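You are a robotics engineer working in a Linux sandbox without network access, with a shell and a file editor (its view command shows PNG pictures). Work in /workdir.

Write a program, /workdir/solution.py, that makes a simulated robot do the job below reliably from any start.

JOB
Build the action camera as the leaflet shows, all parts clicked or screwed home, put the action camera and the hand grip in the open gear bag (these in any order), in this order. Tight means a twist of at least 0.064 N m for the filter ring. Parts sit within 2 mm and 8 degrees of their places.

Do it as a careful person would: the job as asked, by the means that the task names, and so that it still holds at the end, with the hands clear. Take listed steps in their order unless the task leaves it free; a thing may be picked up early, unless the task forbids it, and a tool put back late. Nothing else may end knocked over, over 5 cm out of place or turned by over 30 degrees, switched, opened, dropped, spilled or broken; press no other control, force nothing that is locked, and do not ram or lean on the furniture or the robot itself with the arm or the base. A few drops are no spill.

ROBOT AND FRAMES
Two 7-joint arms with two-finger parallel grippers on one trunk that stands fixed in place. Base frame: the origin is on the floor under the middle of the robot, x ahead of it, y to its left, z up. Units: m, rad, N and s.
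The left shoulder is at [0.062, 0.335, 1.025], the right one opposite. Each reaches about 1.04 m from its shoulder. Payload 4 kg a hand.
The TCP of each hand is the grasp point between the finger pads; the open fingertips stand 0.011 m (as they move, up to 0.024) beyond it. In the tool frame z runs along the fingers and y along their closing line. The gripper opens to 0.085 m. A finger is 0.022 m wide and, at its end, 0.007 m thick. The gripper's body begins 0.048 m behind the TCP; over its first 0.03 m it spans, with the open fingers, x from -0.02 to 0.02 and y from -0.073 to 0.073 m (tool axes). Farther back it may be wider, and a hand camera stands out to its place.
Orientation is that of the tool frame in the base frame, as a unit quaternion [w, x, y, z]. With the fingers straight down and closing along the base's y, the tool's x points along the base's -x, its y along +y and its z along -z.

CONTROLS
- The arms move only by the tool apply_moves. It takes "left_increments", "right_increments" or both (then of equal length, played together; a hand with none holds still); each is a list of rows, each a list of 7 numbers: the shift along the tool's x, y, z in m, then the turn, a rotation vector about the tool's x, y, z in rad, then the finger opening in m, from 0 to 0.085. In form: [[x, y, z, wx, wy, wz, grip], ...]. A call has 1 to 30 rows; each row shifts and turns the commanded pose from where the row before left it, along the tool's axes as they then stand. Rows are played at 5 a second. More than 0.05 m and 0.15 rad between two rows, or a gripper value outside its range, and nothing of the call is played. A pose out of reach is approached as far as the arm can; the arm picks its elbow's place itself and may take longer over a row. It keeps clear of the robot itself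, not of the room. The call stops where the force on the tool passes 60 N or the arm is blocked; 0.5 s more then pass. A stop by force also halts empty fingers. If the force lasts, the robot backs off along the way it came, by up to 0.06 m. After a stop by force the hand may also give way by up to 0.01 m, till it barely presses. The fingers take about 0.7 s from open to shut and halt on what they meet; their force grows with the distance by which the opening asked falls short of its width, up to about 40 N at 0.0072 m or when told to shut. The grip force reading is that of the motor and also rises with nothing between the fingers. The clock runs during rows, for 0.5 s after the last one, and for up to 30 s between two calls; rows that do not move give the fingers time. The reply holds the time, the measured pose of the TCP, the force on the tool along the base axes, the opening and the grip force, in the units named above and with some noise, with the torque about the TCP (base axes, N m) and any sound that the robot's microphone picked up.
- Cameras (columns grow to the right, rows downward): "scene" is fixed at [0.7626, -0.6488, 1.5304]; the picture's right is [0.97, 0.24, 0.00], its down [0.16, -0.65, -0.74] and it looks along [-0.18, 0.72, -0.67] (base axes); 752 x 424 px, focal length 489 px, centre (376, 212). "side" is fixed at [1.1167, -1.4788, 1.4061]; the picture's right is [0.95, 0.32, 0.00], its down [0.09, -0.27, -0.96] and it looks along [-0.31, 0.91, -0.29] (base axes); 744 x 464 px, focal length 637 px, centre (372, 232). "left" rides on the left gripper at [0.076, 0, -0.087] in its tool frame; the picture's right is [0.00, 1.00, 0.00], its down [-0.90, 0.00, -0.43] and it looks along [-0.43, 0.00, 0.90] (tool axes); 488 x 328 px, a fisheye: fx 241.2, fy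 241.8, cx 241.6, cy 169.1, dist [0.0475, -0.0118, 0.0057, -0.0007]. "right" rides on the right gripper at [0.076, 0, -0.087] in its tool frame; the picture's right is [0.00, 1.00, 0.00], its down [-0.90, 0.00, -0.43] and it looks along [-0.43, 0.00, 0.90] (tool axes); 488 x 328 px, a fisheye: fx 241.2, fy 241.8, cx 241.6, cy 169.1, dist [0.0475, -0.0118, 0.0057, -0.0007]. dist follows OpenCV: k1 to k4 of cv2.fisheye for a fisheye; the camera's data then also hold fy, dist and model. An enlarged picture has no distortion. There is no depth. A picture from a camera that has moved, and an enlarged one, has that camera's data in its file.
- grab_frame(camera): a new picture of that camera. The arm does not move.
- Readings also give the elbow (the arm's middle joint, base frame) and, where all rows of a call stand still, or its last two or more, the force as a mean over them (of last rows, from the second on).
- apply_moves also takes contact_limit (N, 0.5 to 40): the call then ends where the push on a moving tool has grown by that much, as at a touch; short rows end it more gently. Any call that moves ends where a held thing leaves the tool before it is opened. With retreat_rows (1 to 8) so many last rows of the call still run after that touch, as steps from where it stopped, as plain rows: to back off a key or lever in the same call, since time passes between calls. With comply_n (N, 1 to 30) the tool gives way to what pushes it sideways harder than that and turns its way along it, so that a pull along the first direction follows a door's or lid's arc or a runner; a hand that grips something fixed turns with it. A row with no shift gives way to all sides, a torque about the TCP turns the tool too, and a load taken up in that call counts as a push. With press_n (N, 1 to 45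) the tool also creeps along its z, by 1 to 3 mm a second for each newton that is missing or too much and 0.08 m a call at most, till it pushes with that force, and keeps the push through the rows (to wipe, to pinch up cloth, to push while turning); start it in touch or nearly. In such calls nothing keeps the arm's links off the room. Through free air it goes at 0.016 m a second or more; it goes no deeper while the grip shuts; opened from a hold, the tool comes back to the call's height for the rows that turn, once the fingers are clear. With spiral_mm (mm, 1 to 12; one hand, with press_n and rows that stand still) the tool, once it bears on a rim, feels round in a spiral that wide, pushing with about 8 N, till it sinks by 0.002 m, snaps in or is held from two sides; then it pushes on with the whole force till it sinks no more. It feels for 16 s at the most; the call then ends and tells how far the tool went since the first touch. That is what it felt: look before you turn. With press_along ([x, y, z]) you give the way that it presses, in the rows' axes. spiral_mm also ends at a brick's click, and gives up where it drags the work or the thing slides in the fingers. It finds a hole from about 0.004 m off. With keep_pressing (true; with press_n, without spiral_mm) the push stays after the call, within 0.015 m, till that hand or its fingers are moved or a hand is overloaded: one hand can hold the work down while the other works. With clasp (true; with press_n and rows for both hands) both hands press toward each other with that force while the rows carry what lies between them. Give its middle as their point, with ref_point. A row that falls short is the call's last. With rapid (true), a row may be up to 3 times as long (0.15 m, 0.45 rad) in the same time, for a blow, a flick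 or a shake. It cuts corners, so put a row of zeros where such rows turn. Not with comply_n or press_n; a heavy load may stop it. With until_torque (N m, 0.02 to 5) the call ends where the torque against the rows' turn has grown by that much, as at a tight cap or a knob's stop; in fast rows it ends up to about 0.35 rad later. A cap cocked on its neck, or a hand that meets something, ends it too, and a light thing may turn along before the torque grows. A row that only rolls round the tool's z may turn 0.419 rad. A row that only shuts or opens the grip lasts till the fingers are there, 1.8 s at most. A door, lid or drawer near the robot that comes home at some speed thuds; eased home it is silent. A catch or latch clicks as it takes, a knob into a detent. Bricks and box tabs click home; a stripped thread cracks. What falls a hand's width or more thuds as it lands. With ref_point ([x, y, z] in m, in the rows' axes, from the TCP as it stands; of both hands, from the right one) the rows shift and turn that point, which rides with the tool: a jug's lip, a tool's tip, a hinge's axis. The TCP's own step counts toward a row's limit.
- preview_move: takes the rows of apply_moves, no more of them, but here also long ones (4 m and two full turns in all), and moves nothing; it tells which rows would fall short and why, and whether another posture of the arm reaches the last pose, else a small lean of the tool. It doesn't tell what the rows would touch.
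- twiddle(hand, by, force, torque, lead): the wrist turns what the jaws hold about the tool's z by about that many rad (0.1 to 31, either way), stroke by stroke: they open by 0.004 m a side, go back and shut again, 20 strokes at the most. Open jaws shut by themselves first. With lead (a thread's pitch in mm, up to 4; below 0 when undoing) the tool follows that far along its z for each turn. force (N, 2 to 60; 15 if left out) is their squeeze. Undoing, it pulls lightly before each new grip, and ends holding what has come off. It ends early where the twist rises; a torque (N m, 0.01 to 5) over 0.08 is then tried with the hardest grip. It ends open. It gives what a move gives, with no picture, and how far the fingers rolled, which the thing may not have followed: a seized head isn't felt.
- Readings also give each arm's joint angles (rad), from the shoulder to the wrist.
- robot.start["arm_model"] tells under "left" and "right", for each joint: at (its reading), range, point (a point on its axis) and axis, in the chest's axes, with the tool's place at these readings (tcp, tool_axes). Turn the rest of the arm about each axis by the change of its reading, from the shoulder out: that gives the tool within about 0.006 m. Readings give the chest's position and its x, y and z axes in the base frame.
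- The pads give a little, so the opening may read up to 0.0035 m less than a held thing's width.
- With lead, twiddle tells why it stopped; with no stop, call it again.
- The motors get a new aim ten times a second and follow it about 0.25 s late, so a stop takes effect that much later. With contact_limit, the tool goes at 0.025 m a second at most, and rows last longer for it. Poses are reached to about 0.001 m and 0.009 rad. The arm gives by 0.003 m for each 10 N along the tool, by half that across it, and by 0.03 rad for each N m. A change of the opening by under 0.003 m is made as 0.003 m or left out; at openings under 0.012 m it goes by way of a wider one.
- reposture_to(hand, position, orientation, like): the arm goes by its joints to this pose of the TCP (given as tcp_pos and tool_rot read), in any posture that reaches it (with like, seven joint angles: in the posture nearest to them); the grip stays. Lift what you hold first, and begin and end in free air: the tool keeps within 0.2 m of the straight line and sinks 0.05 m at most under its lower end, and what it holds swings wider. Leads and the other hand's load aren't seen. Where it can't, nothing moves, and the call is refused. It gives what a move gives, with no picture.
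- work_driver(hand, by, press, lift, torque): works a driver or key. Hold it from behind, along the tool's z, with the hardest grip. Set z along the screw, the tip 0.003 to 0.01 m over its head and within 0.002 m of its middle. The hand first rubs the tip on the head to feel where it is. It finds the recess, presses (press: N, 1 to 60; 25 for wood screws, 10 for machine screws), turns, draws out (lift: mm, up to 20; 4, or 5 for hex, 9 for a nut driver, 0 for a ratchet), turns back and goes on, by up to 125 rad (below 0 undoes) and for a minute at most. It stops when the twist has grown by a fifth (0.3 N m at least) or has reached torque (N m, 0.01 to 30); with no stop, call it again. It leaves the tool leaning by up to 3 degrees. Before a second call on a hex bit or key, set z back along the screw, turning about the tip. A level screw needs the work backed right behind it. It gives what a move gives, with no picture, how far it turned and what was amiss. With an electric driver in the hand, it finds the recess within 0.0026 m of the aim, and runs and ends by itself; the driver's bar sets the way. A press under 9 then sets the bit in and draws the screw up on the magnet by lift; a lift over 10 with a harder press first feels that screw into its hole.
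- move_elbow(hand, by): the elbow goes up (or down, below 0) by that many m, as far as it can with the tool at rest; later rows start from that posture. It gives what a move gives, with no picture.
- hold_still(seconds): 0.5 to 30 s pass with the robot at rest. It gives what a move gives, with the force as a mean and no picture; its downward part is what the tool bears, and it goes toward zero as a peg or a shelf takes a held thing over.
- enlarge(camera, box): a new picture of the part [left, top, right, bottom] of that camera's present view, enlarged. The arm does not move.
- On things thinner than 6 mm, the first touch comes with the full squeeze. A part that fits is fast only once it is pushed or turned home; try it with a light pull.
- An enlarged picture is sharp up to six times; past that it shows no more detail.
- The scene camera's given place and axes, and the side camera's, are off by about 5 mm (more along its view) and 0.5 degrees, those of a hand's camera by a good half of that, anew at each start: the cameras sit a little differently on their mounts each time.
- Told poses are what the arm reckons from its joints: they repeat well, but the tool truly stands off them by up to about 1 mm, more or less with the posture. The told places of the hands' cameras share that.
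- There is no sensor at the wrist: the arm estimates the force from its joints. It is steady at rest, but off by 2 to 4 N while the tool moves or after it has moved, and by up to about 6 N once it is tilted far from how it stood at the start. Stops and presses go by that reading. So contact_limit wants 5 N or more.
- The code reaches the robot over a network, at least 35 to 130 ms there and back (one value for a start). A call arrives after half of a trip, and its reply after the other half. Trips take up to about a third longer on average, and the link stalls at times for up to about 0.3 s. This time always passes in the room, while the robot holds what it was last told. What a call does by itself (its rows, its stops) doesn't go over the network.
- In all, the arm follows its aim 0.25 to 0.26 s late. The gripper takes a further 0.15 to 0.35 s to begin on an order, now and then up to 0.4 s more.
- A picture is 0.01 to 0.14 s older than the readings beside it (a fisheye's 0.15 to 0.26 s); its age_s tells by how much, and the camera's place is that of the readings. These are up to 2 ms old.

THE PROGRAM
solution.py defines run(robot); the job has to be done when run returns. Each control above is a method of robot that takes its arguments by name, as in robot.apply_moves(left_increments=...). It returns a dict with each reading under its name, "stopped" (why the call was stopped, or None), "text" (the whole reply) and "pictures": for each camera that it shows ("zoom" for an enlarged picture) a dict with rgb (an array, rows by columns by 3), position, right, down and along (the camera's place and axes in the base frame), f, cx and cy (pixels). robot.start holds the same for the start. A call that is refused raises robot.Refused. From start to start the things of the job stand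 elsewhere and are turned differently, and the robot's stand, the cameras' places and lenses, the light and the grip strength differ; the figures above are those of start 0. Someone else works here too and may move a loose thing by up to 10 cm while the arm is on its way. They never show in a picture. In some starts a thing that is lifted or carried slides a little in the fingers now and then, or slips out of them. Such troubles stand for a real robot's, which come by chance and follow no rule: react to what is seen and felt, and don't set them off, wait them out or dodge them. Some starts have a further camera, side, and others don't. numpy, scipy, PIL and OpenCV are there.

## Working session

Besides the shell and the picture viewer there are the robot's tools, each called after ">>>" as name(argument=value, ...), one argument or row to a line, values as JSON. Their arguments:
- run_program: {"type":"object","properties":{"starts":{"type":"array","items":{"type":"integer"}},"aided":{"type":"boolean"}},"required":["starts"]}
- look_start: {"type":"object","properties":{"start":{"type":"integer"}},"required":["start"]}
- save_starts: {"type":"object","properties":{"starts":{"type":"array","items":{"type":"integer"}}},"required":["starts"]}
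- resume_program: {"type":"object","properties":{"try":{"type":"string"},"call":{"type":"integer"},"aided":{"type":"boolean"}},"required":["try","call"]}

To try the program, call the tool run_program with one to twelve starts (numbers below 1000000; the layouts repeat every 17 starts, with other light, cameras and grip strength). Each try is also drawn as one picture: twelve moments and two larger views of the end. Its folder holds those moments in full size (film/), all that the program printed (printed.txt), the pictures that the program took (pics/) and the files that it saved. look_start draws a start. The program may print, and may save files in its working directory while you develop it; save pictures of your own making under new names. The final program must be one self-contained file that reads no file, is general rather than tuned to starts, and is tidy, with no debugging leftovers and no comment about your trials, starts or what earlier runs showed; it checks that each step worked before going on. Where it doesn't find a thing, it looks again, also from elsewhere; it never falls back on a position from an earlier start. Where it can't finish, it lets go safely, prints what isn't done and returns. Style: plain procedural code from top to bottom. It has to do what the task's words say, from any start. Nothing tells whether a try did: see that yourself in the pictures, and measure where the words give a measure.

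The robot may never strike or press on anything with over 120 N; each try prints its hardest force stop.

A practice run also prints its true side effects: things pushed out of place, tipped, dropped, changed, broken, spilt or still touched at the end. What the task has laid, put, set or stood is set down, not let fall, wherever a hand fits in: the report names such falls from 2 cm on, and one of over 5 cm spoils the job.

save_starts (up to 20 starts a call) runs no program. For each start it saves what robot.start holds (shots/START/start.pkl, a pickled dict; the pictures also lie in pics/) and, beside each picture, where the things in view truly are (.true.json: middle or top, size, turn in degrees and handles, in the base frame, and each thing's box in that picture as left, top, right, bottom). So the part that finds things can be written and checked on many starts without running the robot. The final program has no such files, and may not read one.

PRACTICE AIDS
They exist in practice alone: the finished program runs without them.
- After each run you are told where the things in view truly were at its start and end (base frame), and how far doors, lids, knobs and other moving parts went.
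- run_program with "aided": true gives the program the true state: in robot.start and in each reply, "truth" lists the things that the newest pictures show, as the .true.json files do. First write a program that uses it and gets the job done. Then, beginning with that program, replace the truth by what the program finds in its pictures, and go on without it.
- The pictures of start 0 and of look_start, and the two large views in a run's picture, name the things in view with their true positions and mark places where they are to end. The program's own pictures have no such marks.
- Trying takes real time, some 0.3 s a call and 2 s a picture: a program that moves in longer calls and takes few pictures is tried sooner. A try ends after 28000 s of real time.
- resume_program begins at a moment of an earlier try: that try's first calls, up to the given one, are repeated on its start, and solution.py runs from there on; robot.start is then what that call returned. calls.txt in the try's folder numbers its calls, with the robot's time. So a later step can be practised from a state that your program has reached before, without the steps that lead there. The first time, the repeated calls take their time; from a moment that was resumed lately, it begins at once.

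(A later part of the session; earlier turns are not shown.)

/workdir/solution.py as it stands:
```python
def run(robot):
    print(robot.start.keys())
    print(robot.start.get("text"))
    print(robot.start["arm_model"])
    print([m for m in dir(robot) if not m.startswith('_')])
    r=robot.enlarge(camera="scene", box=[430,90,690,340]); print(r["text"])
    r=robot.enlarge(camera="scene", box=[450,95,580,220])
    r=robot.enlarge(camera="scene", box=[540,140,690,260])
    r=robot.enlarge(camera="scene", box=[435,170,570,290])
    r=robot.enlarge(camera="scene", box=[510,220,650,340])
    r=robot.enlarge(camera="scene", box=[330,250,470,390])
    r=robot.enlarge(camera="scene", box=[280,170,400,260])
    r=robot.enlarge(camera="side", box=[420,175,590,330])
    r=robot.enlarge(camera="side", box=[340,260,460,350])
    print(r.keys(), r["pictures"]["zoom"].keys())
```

View /tmp/m0.png

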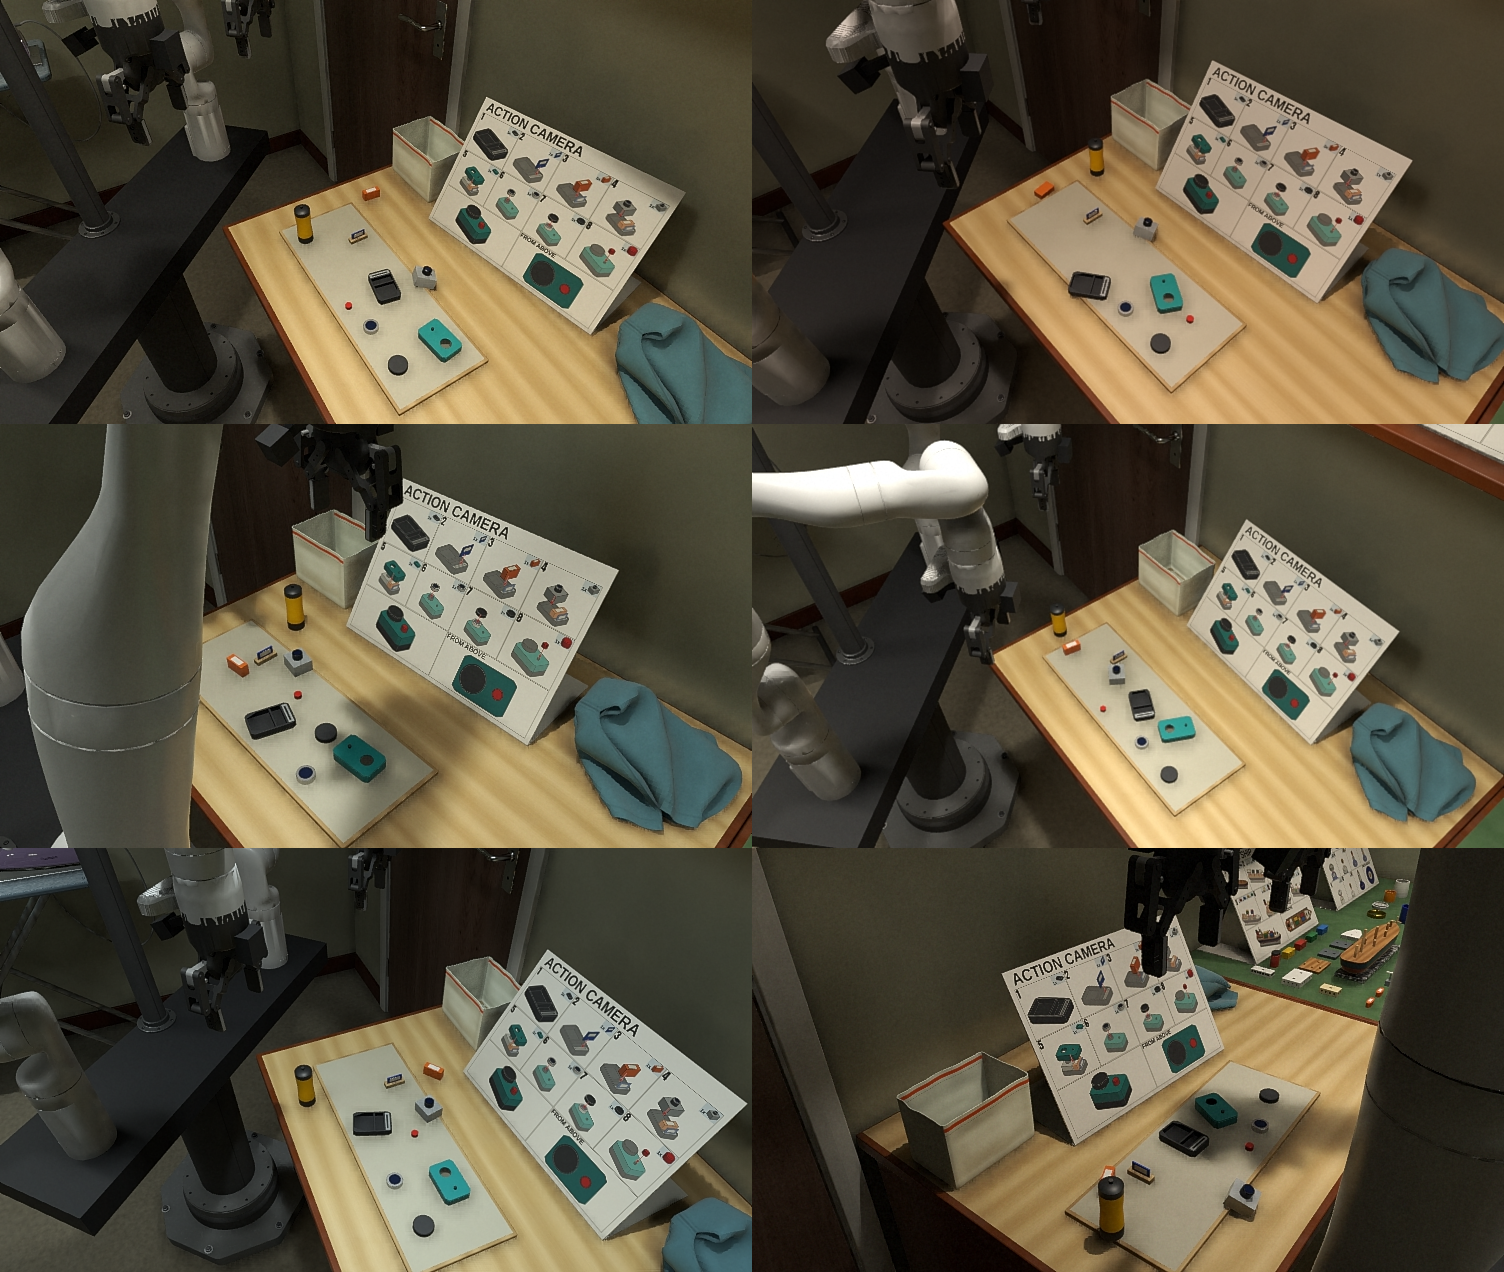

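View /tmp/m1.png

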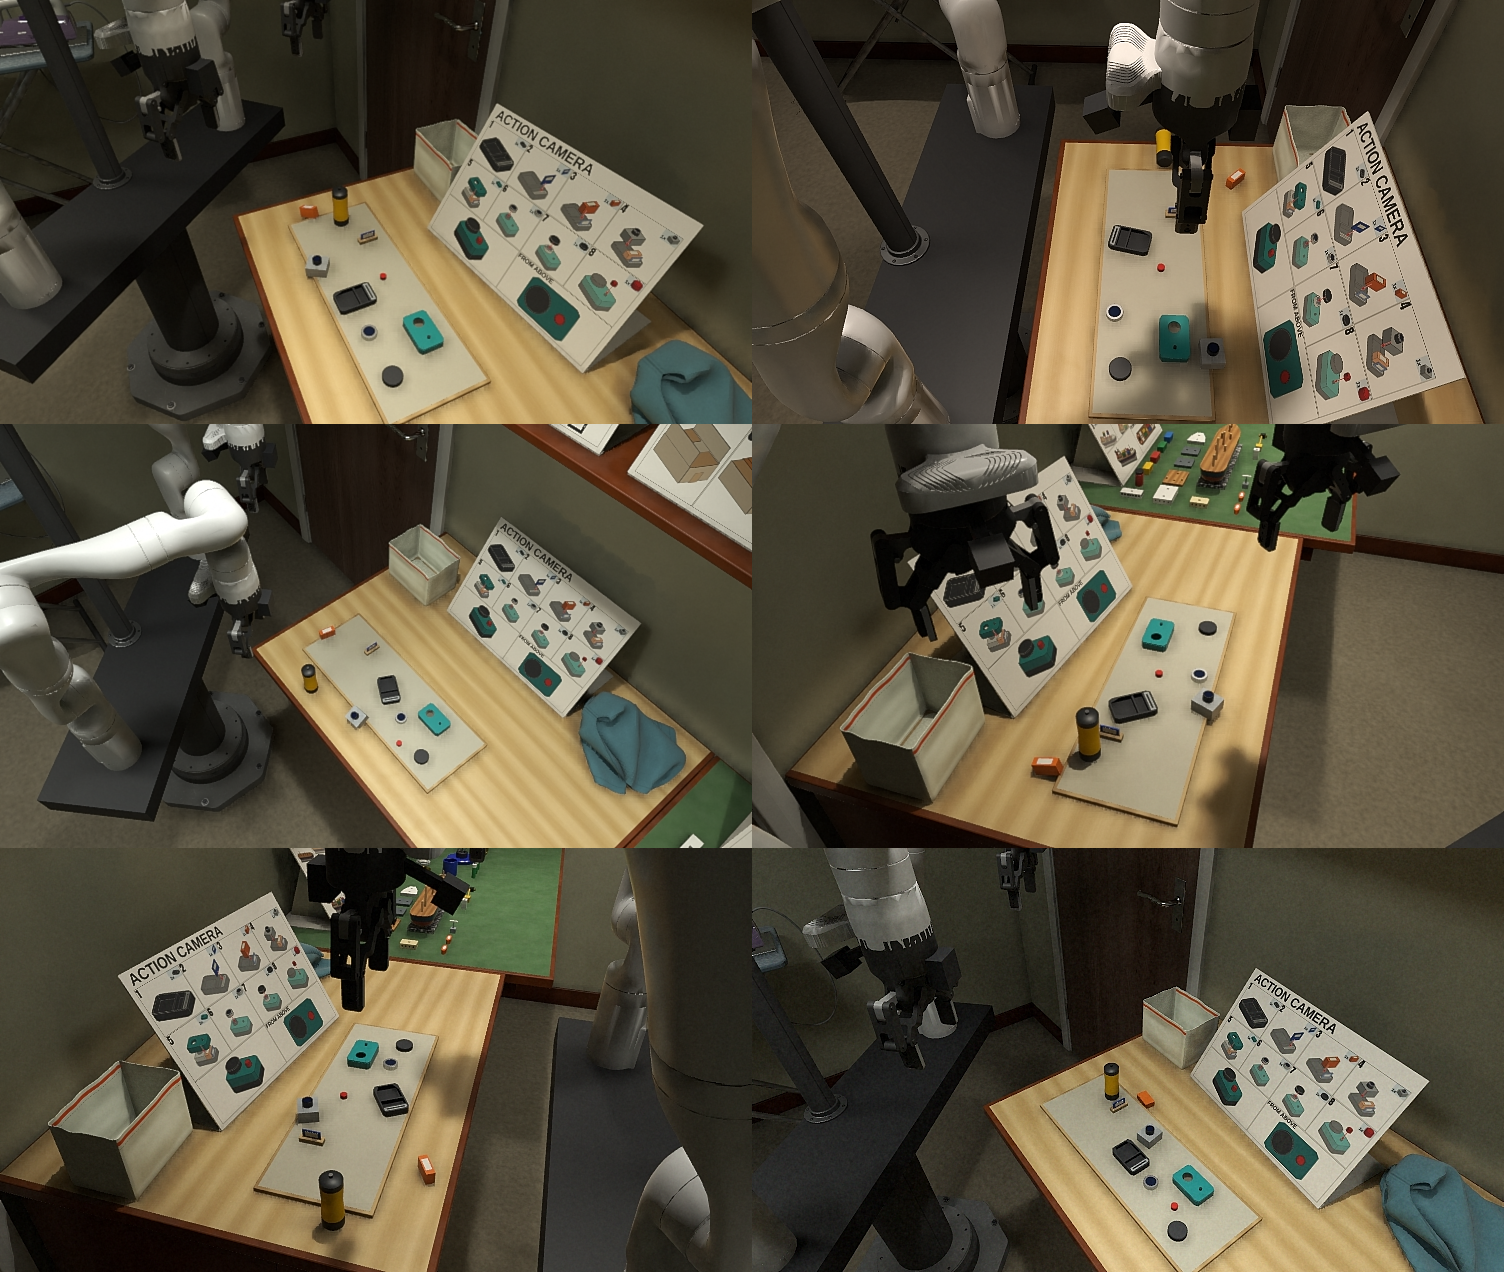

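View /tmp/m2.png

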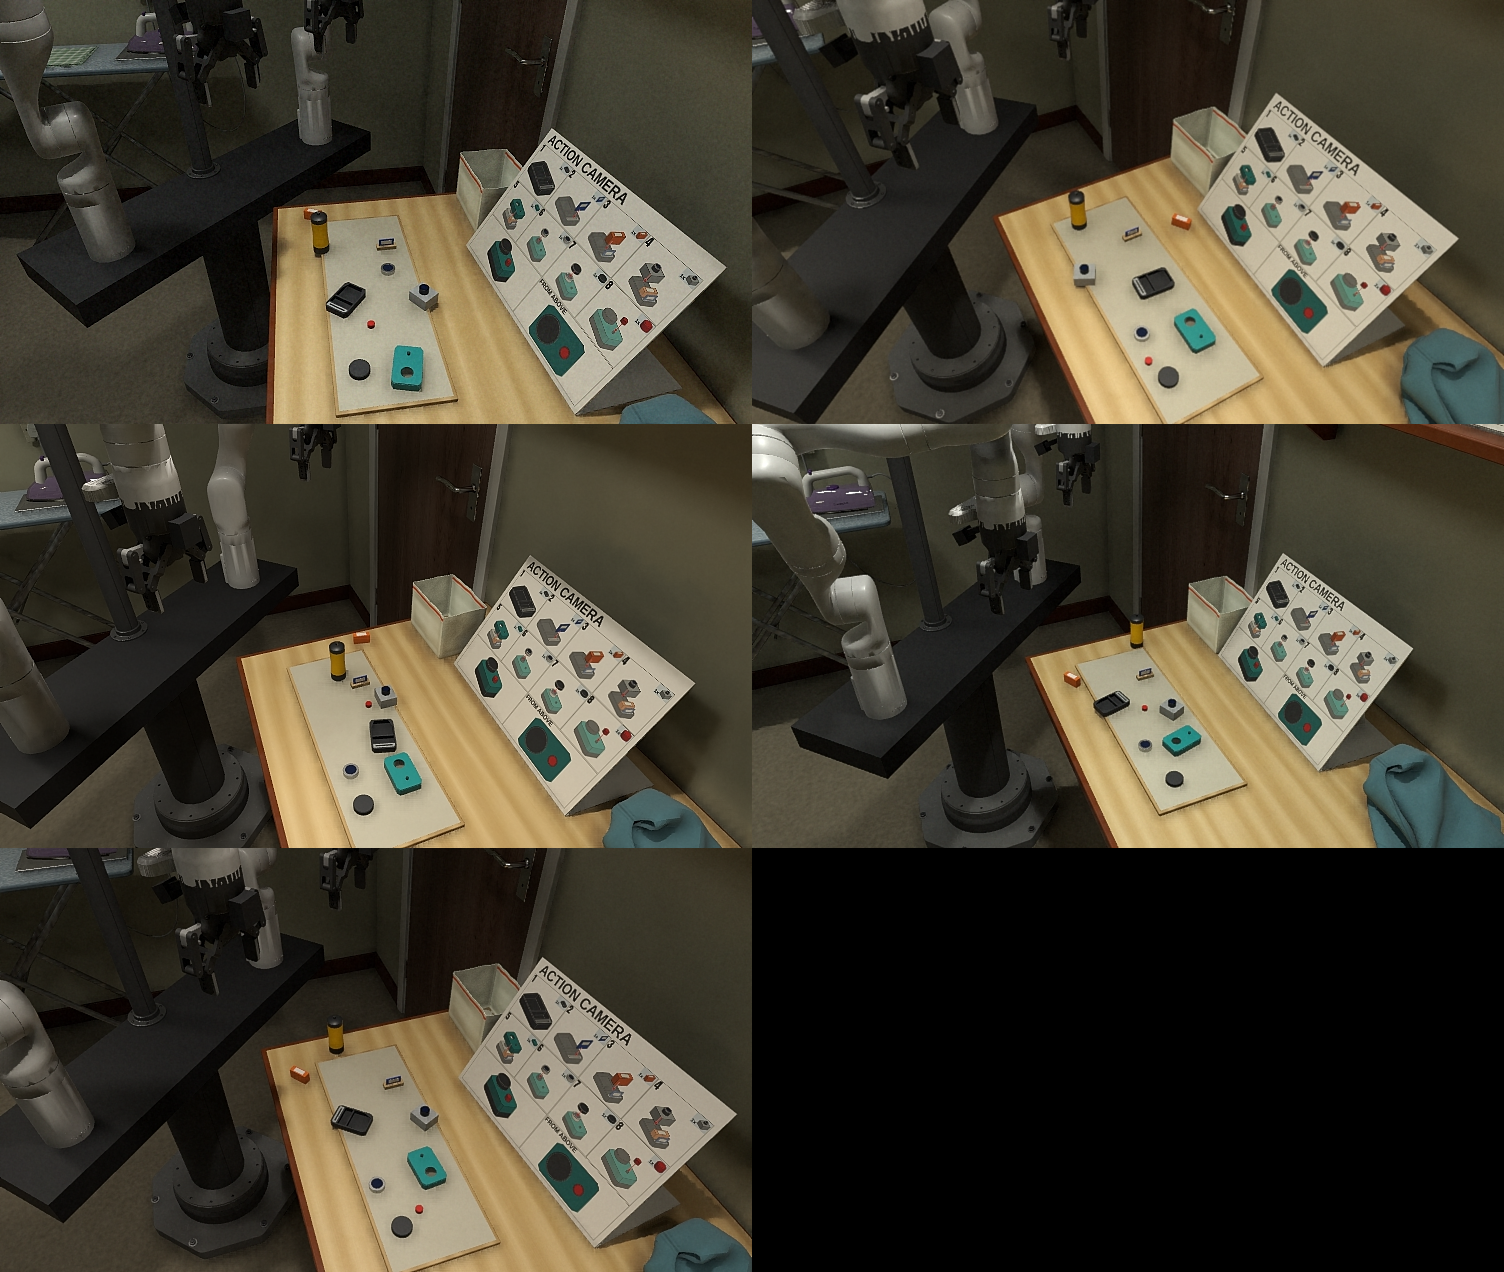

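```bash
mkdir -p /workdir/dev; cd /workdir; cat > dev/base0.py <<'E'
import numpy as np, cv2, time, pickle
from scipy.spatial.transform import Rotation as Rot
S={}
def note(r):
    if 'left_tcp_pos' in r: S['r']=r
    return r
def pose(h):
    r=S['r']; q=r[h+'_tool_rot']
    return np.array(r[h+'_tcp_pos'],float), Rot.from_quat([q[1],q[2],q[3],q[0]]).as_matrix()
def Rz(a): return Rot.from_rotvec([0,0,a]).as_matrix()
def Ry(a): return Rot.from_rotvec([0,a,0]).as_matrix()
def down(yaw): return Rz(yaw)@np.diag([-1.,1,-1])
def rows_to(p0,R0,p1,R1,grip,step=0.04,turn=0.13):
    w=Rot.from_matrix(R0.T@R1).as_rotvec()
    n=int(max(1,np.ceil(np.linalg.norm(p1-p0)/step),np.ceil(np.linalg.norm(w)/turn)))
    out=[];R=R0
    for i in range(n):
        out.append([*(R.T@(p1-p0)/n),*(w/n),grip]); R=R@Rot.from_rotvec(w/n).as_matrix()
    return [[float(v) for v in r] for r in out]
def move(robot,h,p,R,grip,step=0.04,turn=0.13,**k):
    rows=rows_to(*pose(h),np.array(p,float),R,grip,step,turn)
    for i in range(0,len(rows),30):
        r=note(robot.apply_moves(**{h+'_increments':rows[i:i+30]},**k))
    q,Q=pose(h)
    print('move err mm',np.round((q-p)*1000,2),'deg',np.round(np.degrees(Rot.from_matrix(Q@R.T).as_rotvec()),2),r['stopped'],list(r['pictures']),np.round(r[h+'_joint angles'],2), r['time'])
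    return r
CAMP=np.array([0.076,0,-0.087])
def project(c,P):
    d=np.atleast_2d(P)-np.array(c['position']); x=d@np.array(c['right']);y=d@np.array(c['down']);z=d@np.array(c['along'])
    if c.get('model')=='fisheye':
        r=np.hypot(x,y)+1e-12; t=np.arctan2(r,z); k=c['dist']; td=t*(1+k[0]*t**2+k[1]*t**4+k[2]*t**6+k[3]*t**8)
        return np.c_[c['cx']+c['f']*td*x/r,c['cy']+c['fy']*td*y/r]
    return np.c_[c['cx']+c['f']*x/z,c['cy']+c['f']*y/z]
E
cat > dev/t1.py <<'E'
def run(robot):
    note(robot.start)
    T={t['name']:t for t in robot.start['truth']}
    h='right'
    first=True
    log=[]
    for name in ['action camera','memory card','camera battery','lens module','front cover','filter ring','lens cap','shutter cap']:
        c=np.array(T[name]['centre'])
        if name=='memory card':
            move(robot,'left',[0.3,0.4,1.1],down(0),0.085)
        for yaw in (0,1.3):
            R=down(yaw)
            r=move(robot,h,c+[0,0,0.075]-R[:,0]*0.04,R,0.085)
            if first: print(r['text']); first=False
            g=robot.grab_frame(camera=h); cam=g['pictures'][h]
            u=project(cam,c)[0]; s=70 if name in('action camera','front cover') else 45
            t0=time.time()
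            z=robot.enlarge(camera=h,box=[int(u[0]-s*1.49),int(u[1]-s),int(u[0]+s*1.49),int(u[1]+s)])
            print(name,u,z['text'],time.time()-t0,{k:v for k,v in z['pictures']['zoom'].items() if k!='rgb'},z['pictures']['zoom']['rgb'].shape)
    print(g['text'],g.keys())
E
cat dev/base0.py dev/t1.py > solution.py
```

```text
(no output)
```

>>> run_program(
  starts=[2],
  aided=true,
)

```text
start 2: the program ran to its end; ended at 48 s after 49 calls; force stops 0; side effects: none; picture: runs/003_start2/film.png
truly, at the start (base frame, m): action camera middle [0.362, -0.054, 0.756], turned -18.0 degrees; memory card middle [0.445, 0.08, 0.761], turned -90.0 degrees; camera battery middle [0.392, 0.087, 0.761], turned 6.0 degrees; lens module middle [0.476, 0.023, 0.767], turned 171.0 degrees; front cover middle [0.417, -0.207, 0.76], turned 95.0 degrees; filter ring middle [0.34, -0.175, 0.754], turned 20.0 degrees; lens cap middle [0.413, -0.132, 0.754], turned 87.0 degrees; shutter cap middle [0.431, -0.035, 0.753], turned 165.0 degrees; open gear bag middle [0.71, 0.185, 0.794]; hand grip middle [0.55, 0.129, 0.789], turned 17.0 degrees; small work board middle [0.4, -0.05, 0.749], turned -90.0 degrees; camera leaflet middle [0.724, -0.146, 0.873], turned -88.0 degrees
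truly, at the end (base frame, m): action camera middle [0.362, -0.054, 0.756], turned -18.0 degrees; memory card middle [0.445, 0.08, 0.761], turned -90.0 degrees; camera battery middle [0.392, 0.087, 0.761], turned 6.0 degrees; lens module middle [0.476, 0.023, 0.767], turned 171.0 degrees; front cover middle [0.417, -0.207, 0.76], turned 95.0 degrees; filter ring middle [0.34, -0.175, 0.754], turned 20.0 degrees; lens cap middle [0.413, -0.132, 0.754], turned 87.0 degrees; shutter cap middle [0.431, -0.035, 0.753], turned 165.0 degrees; open gear bag middle [0.71, 0.185, 0.794]; hand grip middle [0.55, 0.129, 0.789], turned 17.0 degrees; small work board middle [0.4, -0.05, 0.749], turned -90.0 degrees; camera leaflet middle [0.724, -0.146, 0.873], turned -88.0 degrees
, 'along': array([ 0.431 , -0.0014, -0.9023]), 'f': 816.0, 'cx': 230.8, 'cy': 439.6, 'age_s': 0.169} (488, 488, 3)
move err mm [ 0.7  -0.74  0.5 ] deg [ 0.11  0.23 -0.33] None [] [-0.23  0.93 -1.33  2.1   1.08  1.08  2.77] 36.9
filter ring [241.91340195 117.74858459] 3.39 times; it has an f, cx and cy of its own 0.8021023273468018 {'position': array([ 0.3303, -0.2123,  0.9151]), 'right': array([-0.9619,  0.2737,  0.0043]), 'down': array([0.2486, 0.8667, 0.4324]), 'along': array([ 0.1146,  0.417 , -0.9017]), 'f': 817.4, 'cx': 246.2, 'cy': 432.1, 'age_s': 0.163} (488, 488, 3)
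move err mm [-0.1  1.4  0.4] deg [0.   0.23 0.23] None [] [-0.15  0.86 -1.03  1.81  0.88  1.01  1.9 ] 39.6
lens cap [242.42620717 115.7080951 ] 3.38 times; it has an f, cx and cy of its own 0.7645707130432129 {'position': array([ 0.3766, -0.133 ,  0.9154]), 'right': array([-6.0e-04,  1.0e+00,  1.4e-03]), 'down': array([ 0.9035, -0.    ,  0.4284]), 'along': array([ 0.4284,  0.0015, -0.9035]), 'f': 816.0, 'cx': 242.3, 'cy': 439.2, 'age_s': 0.163} (488, 488, 3)
move err mm [-0.2  -0.24  0.6 ] deg [-0.09 -0.07  0.08] None [] [-0.13  1.01 -1.27  1.83  1.07  1.18  2.93] 42.3
lens cap [241.90325569 117.58339528] 3.39 times; it has an f, cx and cy of its own 0.7325780391693115 {'position': array([ 0.4025, -0.1689,  0.915 ]), 'right': array([-0.9631,  0.2689, -0.0027]), 'down': array([0.2415, 0.8693, 0.4311]), 'along': array([ 0.1183,  0.4146, -0.9023]), 'f': 817.4, 'cx': 246.2, 'cy': 432.1, 'age_s': 0.163} (488, 488, 3)
move err mm [ 0.8 -0.4  0.3] deg [ 0.   -0.23 -0.34] None [] [ 0.08  0.95 -1.    1.58  0.88  1.11  1.83] 45.1
shutter cap [244.39688618 114.21819914] 3.38 times; it has an f, cx and cy of its own 0.6550836563110352 {'position': array([ 0.3946, -0.037 ,  0.9132]), 'right': array([0.0067, 1.    , 0.0018]), 'down': array([ 0.9008, -0.0069,  0.4343]), 'along': array([ 0.4343, -0.0013, -0.9008]), 'f': 814.6, 'cx': 234.7, 'cy': 442.8, 'age_s': 0.166} (488, 488, 3)
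move err mm [-0.8  -0.14  0.7 ] deg [0.18 0.14 0.31] None [] [ 0.11  1.09 -1.23  1.57  1.06  1.27  2.93] 48.0
shutter cap [239.94343887 117.2842907 ] 3.39 times; it has an f, cx and cy of its own 0.6168763637542725 {'position': array([ 0.4202, -0.0721,  0.9138]), 'right': array([-0.9643,  0.265 ,  0.0038]), 'down': array([0.2402, 0.8681, 0.4344]), 'along': array([ 0.1118,  0.4198, -0.9007]), 'f': 817.4, 'cx': 253.8, 'cy': 432.5, 'age_s': 0.189} (488, 488, 3)
taken dict_keys(['stopped', 'text', 'taken', 'truth', 'pictures'])
```

```bash
cd /workdir; grep -v '^[a-z ]* \[' runs/003_start2/printed.txt | cut -c1-200| head -50; ls runs/003_start2/pics | grep png | tr '\n' ' '; head -5 runs/003_start2/calls.txt | cut -c1-300
cat > dev/mont.py <<'E'
import sys,cv2,numpy as np,glob
def mont(files,out,cols=4,size=None,label=True):
    ims=[cv2.imread(f) if isinstance(f,str) else f for f in files]
    if size is None: size=(ims[0].shape[1],ims[0].shape[0])
    res=[]
    for f,i in zip(files,ims):
        s=min(size[0]/i.shape[1],size[1]/i.shape[0]); j=cv2.resize(i,None,fx=s,fy=s,interpolation=cv2.INTER_AREA if s<1 else cv2.INTER_CUBIC)
        k=np.zeros((size[1],size[0],3),np.uint8); k[:j.shape[0],:j.shape[1]]=j[:size[1],:size[0]]
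        if label and isinstance(f,str): cv2.putText(k,f.split('/')[-1][:-4],(3,14),0,0.45,(0,255,255),1)
        res.append(k)
    while len(res)%cols: res.append(res[0]*0)
    cv2.imwrite(out,np.vstack([np.hstack(res[i:i+cols]) for i in range(0,len(res),cols)]))
if __name__=='__main__':
    size=tuple(map(int,sys.argv[3].split('x')))
    mont(sys.argv[4:],sys.argv[1],int(sys.argv[2]),size)
E
python3 dev/mont.py /tmp/a.png 3 488x488 $(ls runs/003_start2/pics/*zoom.png | head -6);python3 dev/mont.py /tmp/b.png 4 400x400 $(ls runs/003_start2/pics/*zoom.png | tail -10)
```

```text
time: 2.5
left_tcp_pos: [0.4311, 0.1599, 1.1409]
left_tool_rot: [0.0, -0.001, 1.0, 0.0]
left_ft_force: [-0.1, -0.6, -0.4]
left_ft_torque: [0.06, 0.01, -0.03]
left_gripper_width: 0.0851
left_finger_force: 0.1
left_joint angles: [0.091, 0.26, -0.468, 1.283, 0.117, 1.627, 2.602]
left_elbow: [0.165, 0.327, 1.4321]
right_tcp_pos: [0.4015, -0.0546, 0.8314]
right_tool_rot: [-0.001, 0.0, 1.0, 0.0]
right_ft_force: [-0.2, 0.6, 0.5]
right_ft_torque: [0.08, -0.03, 0.06]
right_gripper_width: 0.0851
right_finger_force: 0.1
right_joint angles: [0.3, 0.661, -0.565, 1.822, 0.478, 0.798, 2.032]
right_elbow: [0.3069, -0.2599, 1.359]
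right joints allow a turn about the tool's z of: [6.283, -1.571]
chest position: [0.0001, 0.0001, 1.0248]
chest axes: [[1.0, 0.0, 0.0], [0.0, 1.0, 0.0], [0.0, 0.0, 1.0]]
taken dict_keys(['stopped', 'text', 'taken', 'truth', 'pictures'])
000_left.png 000_right.png 000_scene.png 000_side.png 002_right.png 003_zoom.png 006_right.png 007_zoom.png 011_right.png 012_zoom.png 014_right.png 015_zoom.png 018_right.png 019_zoom.png 021_right.png 022_zoom.png 025_right.png 026_zoom.png 028_right.png 029_zoom.png 032_right.png 033_zoom.png 035_right.png 036_zoom.png 039_right.png 040_zoom.png 042_right.png 043_zoom.png 046_right.png 047_zoom.png 049_right.png 050_zoom.png 053_right.png 054_zoom.png 056_right.png 057_zoom.png 1 2.5 s apply_moves
2 2.6 s grab_frame
3 2.6 s enlarge
4 5.4 s apply_moves
5 5.5 s grab_frame
```

View /tmp/a.png

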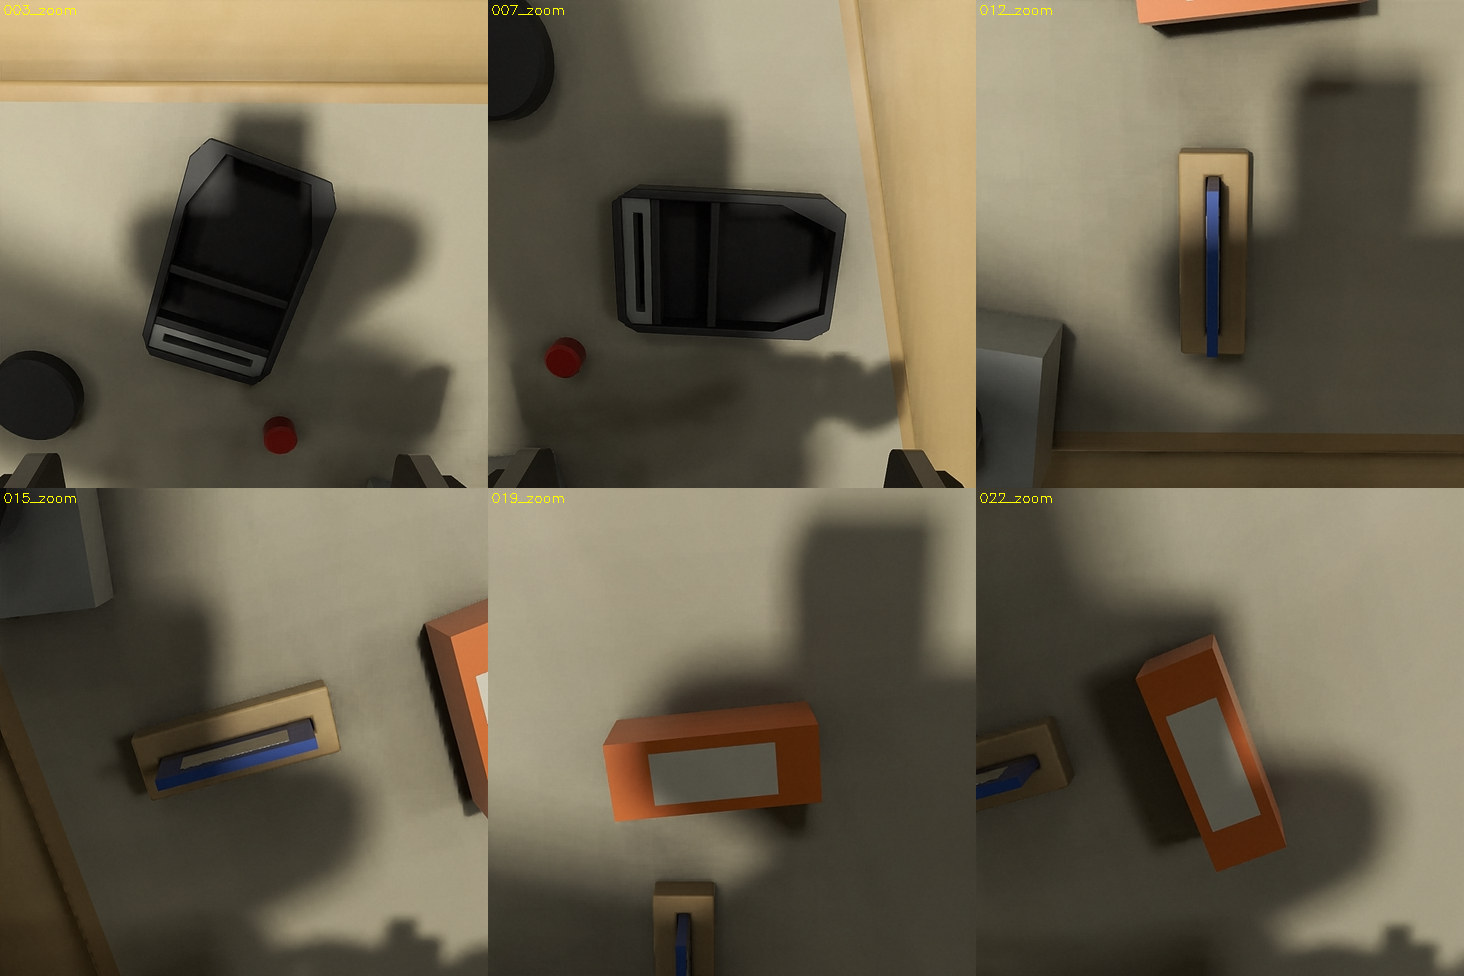

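View /tmp/b.png

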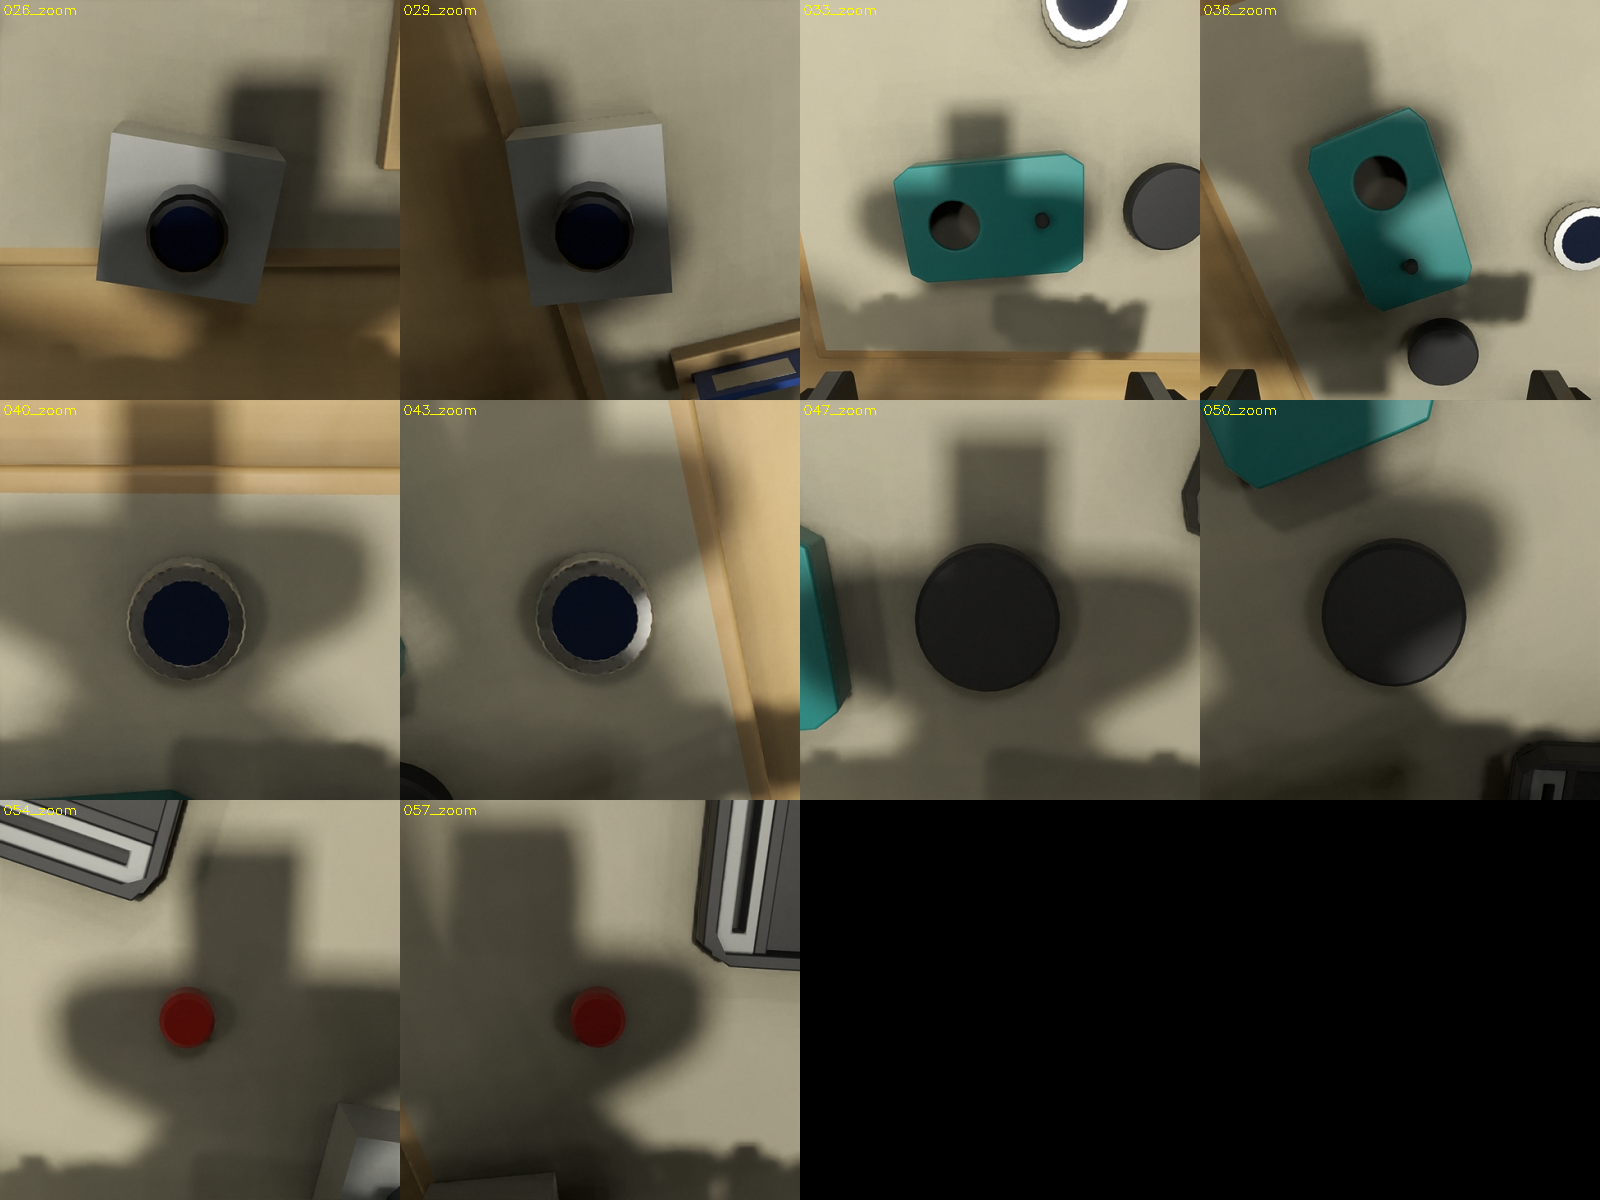

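```bash
cd /workdir; cat > dev/t2.py <<'E'
def tip(w): return 0.011+np.sqrt(0.05715**2-(w/2-0.0049)**2)-0.043-0.0008
def grip(robot,h,w,n=1):
    r=note(robot.apply_moves(**{h+'_increments':[[0,0,0,0,0,0,w]]*n}))
    print('grip',w,r[h+'_gripper_width'],r[h+'_finger_force'],r[h+'_ft_force'],r['time'])
    return r
def zoom(robot,h,P,s):
    g=robot.grab_frame(camera=h); cam=g['pictures'][h]
    u=project(cam,P)[0]
    return robot.enlarge(camera=h,box=[int(u[0]-s),int(u[1]-s),int(u[0]+s),int(u[1]+s)])
def run(robot):
    note(robot.start)
    T={t['name']:t for t in robot.start['truth']}
    h='right'
    Rx=lambda a: Rot.from_rotvec([a,0,0]).as_matrix()
    move(robot,'left',[0.4,0.25,1.05],Rx(-np.pi/2)@down(0),0.085)
    for name,w,dy,top in [('lens module',0.041,0,0.008),('memory card',0.002,90,0.012),('camera battery',0.041,0,0.012),('front cover',0.048,0,0.008),('filter ring',0.029,0,0.005),('lens cap',0.036,0,0.005),('shutter cap',0.014,0,0.005),('action camera',0.048,0,0.005)]:
        c=np.array(T[name]['centre']); yaw=np.radians(T[name]['yaw']+dy)
        yaw=(yaw+np.pi/2)%np.pi-np.pi/2
        R=down(yaw)
        z=max(c[2]+top-0.012,T[name]['foot_top_z'][0]+0.002)+tip(w)
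        p=np.array([c[0],c[1],z])
        move(robot,h,p+[0,0,0.12],R,w+0.02)
        move(robot,h,p+[0,0,0.03],R,w+0.02)
        move(robot,h,p,R,w+0.02,step=0.01)
        g=max(0,w-0.008)
        grip(robot,h,g)
        move(robot,h,p+[0,0,0.12],R,g)
        zoom(robot,h,pose(h)[0]+[0,0,-0.024],70)
        q=np.array([0.4,0.1,1.05])
        Q=Rx(np.pi/2)@down(0)
        move(robot,h,q,Q,g)
        zoom(robot,'left',q+Q[:,2]*0.03,60)
        Q2=Rx(np.pi/2-1.0)@down(0)
        move(robot,h,q+[0,0.02,0.02],Q2,g)
        zoom(robot,'left',q+[0,0.02,0.02]+Q2[:,2]*0.03,60)
        move(robot,h,p+[0,0,0.12],R,g)
        move(robot,h,p+[0,0,0.03],R,g)
        move(robot,h,p+[0,0,0.0005],R,g,step=0.01)
        grip(robot,h,w+0.02)
        move(robot,h,p+[0,0,0.12],R,w+0.02)
E
cat dev/base0.py dev/t2.py > solution.py
```

```text
(no output)
```

>>> run_program(
  starts=[4],
  aided=true,
)

```text
start 4: the program ran to its end; ended at 175 s after 145 calls; force stops 0; side effects: none; picture: runs/004_start4/film.png
truly, at the start (base frame, m): action camera middle [0.541, -0.101, 0.756], turned 25.0 degrees; memory card middle [0.541, 0.018, 0.761], turned -45.0 degrees; camera battery middle [0.605, 0.081, 0.752], turned 81.0 degrees; lens module middle [0.63, -0.029, 0.767], turned 55.0 degrees; front cover middle [0.714, -0.17, 0.76], turned -45.0 degrees; filter ring middle [0.626, -0.202, 0.754], turned -45.0 degrees; lens cap middle [0.699, -0.262, 0.754], turned -9.0 degrees; shutter cap middle [0.624, -0.091, 0.753], turned 178.0 degrees; open gear bag middle [0.654, 0.28, 0.794]; hand grip middle [0.393, -0.088, 0.789], turned -30.0 degrees; small work board middle [0.601, -0.106, 0.749], turned -45.0 degrees
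truly, at the end (base frame, m): action camera middle [0.541, -0.101, 0.756], turned 25.0 degrees; memory card middle [0.54, 0.018, 0.761], turned -45.0 degrees; camera battery middle [0.605, 0.081, 0.752], turned 81.0 degrees; lens module middle [0.63, -0.028, 0.767], turned 55.0 degrees; front cover middle [0.713, -0.169, 0.76], turned -45.0 degrees; filter ring middle [0.625, -0.202, 0.754], turned -45.0 degrees; lens cap middle [0.699, -0.261, 0.754], turned -8.0 degrees; shutter cap middle [0.623, -0.091, 0.753], turned 178.0 degrees; open gear bag middle [0.654, 0.28, 0.794]; hand grip middle [0.393, -0.088, 0.789], turned -30.0 degrees; small work board middle [0.601, -0.106, 0.749], turned -45.0 degrees; camera leaflet middle [0.882, 0.041, 0.873], turned -42.0 degrees; cabin door lever middle [0.608, 0.624, 1.021], turned to -0.0 degrees (shut 0.0, open 40.0)
truly, parts that move: cabin door lever turns from 0 (shut) to 40 (open) degrees: -0 at the start, -0 to -0 on the way, -0 at the end
   0.   -0.18] None [] [-0.25  1.29 -1.54  0.85  1.34  1.73  2.37] 132.0
move err mm [-0.4   0.   -0.41] deg [-0.24 -0.45 -0.29] None [] [-0.03  1.26 -1.54  1.03  1.3   1.7   2.09] 133.6
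move err mm [-0.5   0.5  -0.31] deg [ 0.34 -0.01  0.17] None [] [-0.06  1.39 -1.49  1.13  1.37  1.57  2.05] 134.7
move err mm [-0.4   0.1   0.29] deg [-0.34  0.35  0.17] None [] [-0.06  1.42 -1.45  1.13  1.38  1.54  2.05] 135.9
grip 0.006 0.0137 32.0 [0.8, -0.5, 4.0] 137.8
move err mm [ 0.3  -0.7   0.79] deg [ 0.11 -0.23  0.05] None [] [-0.04  1.27 -1.55  1.03  1.3   1.71  2.1 ] 139.2
move err mm [-0.3 -0.8  1. ] deg [0.16 0.   0.32] None [] [-0.36  1.89 -1.95  2.12  1.89  0.49  1.37] 142.6
move err mm [-0.4  0.1 -0.2] deg [-0.07  0.14 -0.08] None [] [ 0.01  1.1  -1.91  1.49  1.15  1.34  1.48] 144.8
move err mm [ 0.1   0.7  -0.41] deg [-0.11  0.23 -0.06] None [] [-0.03  1.28 -1.56  1.01  1.31  1.72  2.1 ] 147.3
move err mm [-0.3  -0.7  -0.01] deg [-0.12 -0.34 -0.06] None [] [-0.06  1.4  -1.5   1.13  1.39  1.58  2.04] 149.2
move err mm [0.1  0.5  0.69] deg [ 0.34 -0.01 -0.06] None [] [-0.07  1.44 -1.5   1.14  1.42  1.55  2.03] 150.3
grip 0.034 0.0346 0.1 [-0.5, 0.2, 3.2] 151.5
move err mm [0.1  0.3  0.49] deg [-0.23  0.12 -0.06] None [] [-0.03  1.28 -1.57  1.01  1.32  1.73  2.1 ] 152.8
move err mm [-0.7  -0.8  -0.46] deg [ 0.05 -0.22  0.07] None [] [-0.15  1.28 -1.66  1.4   1.3   1.7   2.29] 154.1
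move err mm [ 0.5   0.8  -0.76] deg [-0.02  0.11  0.07] None [] [-0.16  1.41 -1.57  1.48  1.4   1.59  2.25] 155.2
move err mm [-0.9   0.    0.74] deg [0.11 0.02 0.07] None [] [-0.16  1.44 -1.53  1.5   1.44  1.54  2.24] 156.4
grip 0.04 0.0479 35.2 [0.8, -0.7, 2.6] 158.2
move err mm [-0.2  -0.4  -0.96] deg [0.11 0.02 0.07] None [] [-0.15  1.28 -1.66  1.4   1.29  1.7   2.3 ] 160.1
move err mm [0.6 0.7 0.2] deg [-0.16  0.16 -0.  ] None [] [-0.34  1.92 -1.99  2.12  1.89  0.54  1.38] 163.6
move err mm [-0.1 -0.1  0.2] deg [ 0.04  0.03 -0.11] None [] [ 0.02  1.12 -1.94  1.5   1.18  1.36  1.46] 166.1
move err mm [0.   0.7  0.94] deg [ 0.1  -0.45 -0.04] None [] [-0.14  1.3  -1.7   1.4   1.33  1.74  2.28] 169.1
move err mm [ 0.6  -0.5   0.24] deg [-0.05  0.22 -0.04] None [] [-0.15  1.44 -1.62  1.48  1.44  1.64  2.25] 171.0
move err mm [-0.5  -0.1   0.54] deg [-0.19  0.31 -0.04] None [] [-0.16  1.48 -1.58  1.5   1.47  1.59  2.24] 172.2
grip 0.068 0.068 0.1 [1.5, -1.8, 2.0] 173.3
move err mm [-0.2   0.1  -1.06] deg [ 0.14 -0.09 -0.04] None [] [-0.14  1.31 -1.7   1.4   1.33  1.74  2.28] 175.2
```

```bash
cd /workdir; grep '^grip' runs/004_start4/printed.txt; python3 dev/mont.py /tmp/a.png 3 488x488 $(ls runs/004_start4/pics/*zoom.png | head -9);python3 dev/mont.py /tmp/b.png 6 300x300 $(ls runs/004_start4/pics/*zoom.png | tail -15)
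```

```text
grip 0.033 0.0407 34.8 [-0.2, 0.0, 3.8] 11.2
grip 0.061 0.0608 0.2 [-0.2, -2.1, 3.1] 24.6
grip 0 0.0019 38.3 [0.6, -0.2, 3.5] 30.5
grip 0.022 0.022 0.1 [-1.0, -0.3, 1.9] 43.8
grip 0.033 0.0327 0.0 [0.3, -0.4, 4.0] 49.0
grip 0.061 0.0608 0.2 [-0.4, -0.1, 2.0] 61.6
grip 0.04 0.0479 38.8 [1.3, 0.6, 3.7] 69.9
grip 0.068 0.068 0.0 [-0.9, 0.2, 3.2] 83.6
grip 0.021 0.0289 34.9 [0.0, -1.5, 2.6] 91.2
grip 0.049 0.0486 0.1 [-0.6, -0.8, 4.2] 106.4
grip 0.027999999999999997 0.0357 34.5 [0.7, 0.2, 4.1] 114.9
grip 0.055999999999999994 0.0562 0.1 [-1.2, 0.5, 2.8] 130.1
grip 0.006 0.0137 32.0 [0.8, -0.5, 4.0] 137.8
grip 0.034 0.0346 0.1 [-0.5, 0.2, 3.2] 151.5
grip 0.04 0.0479 35.2 [0.8, -0.7, 2.6] 158.2
grip 0.068 0.068 0.1 [1.5, -1.8, 2.0] 173.3
```

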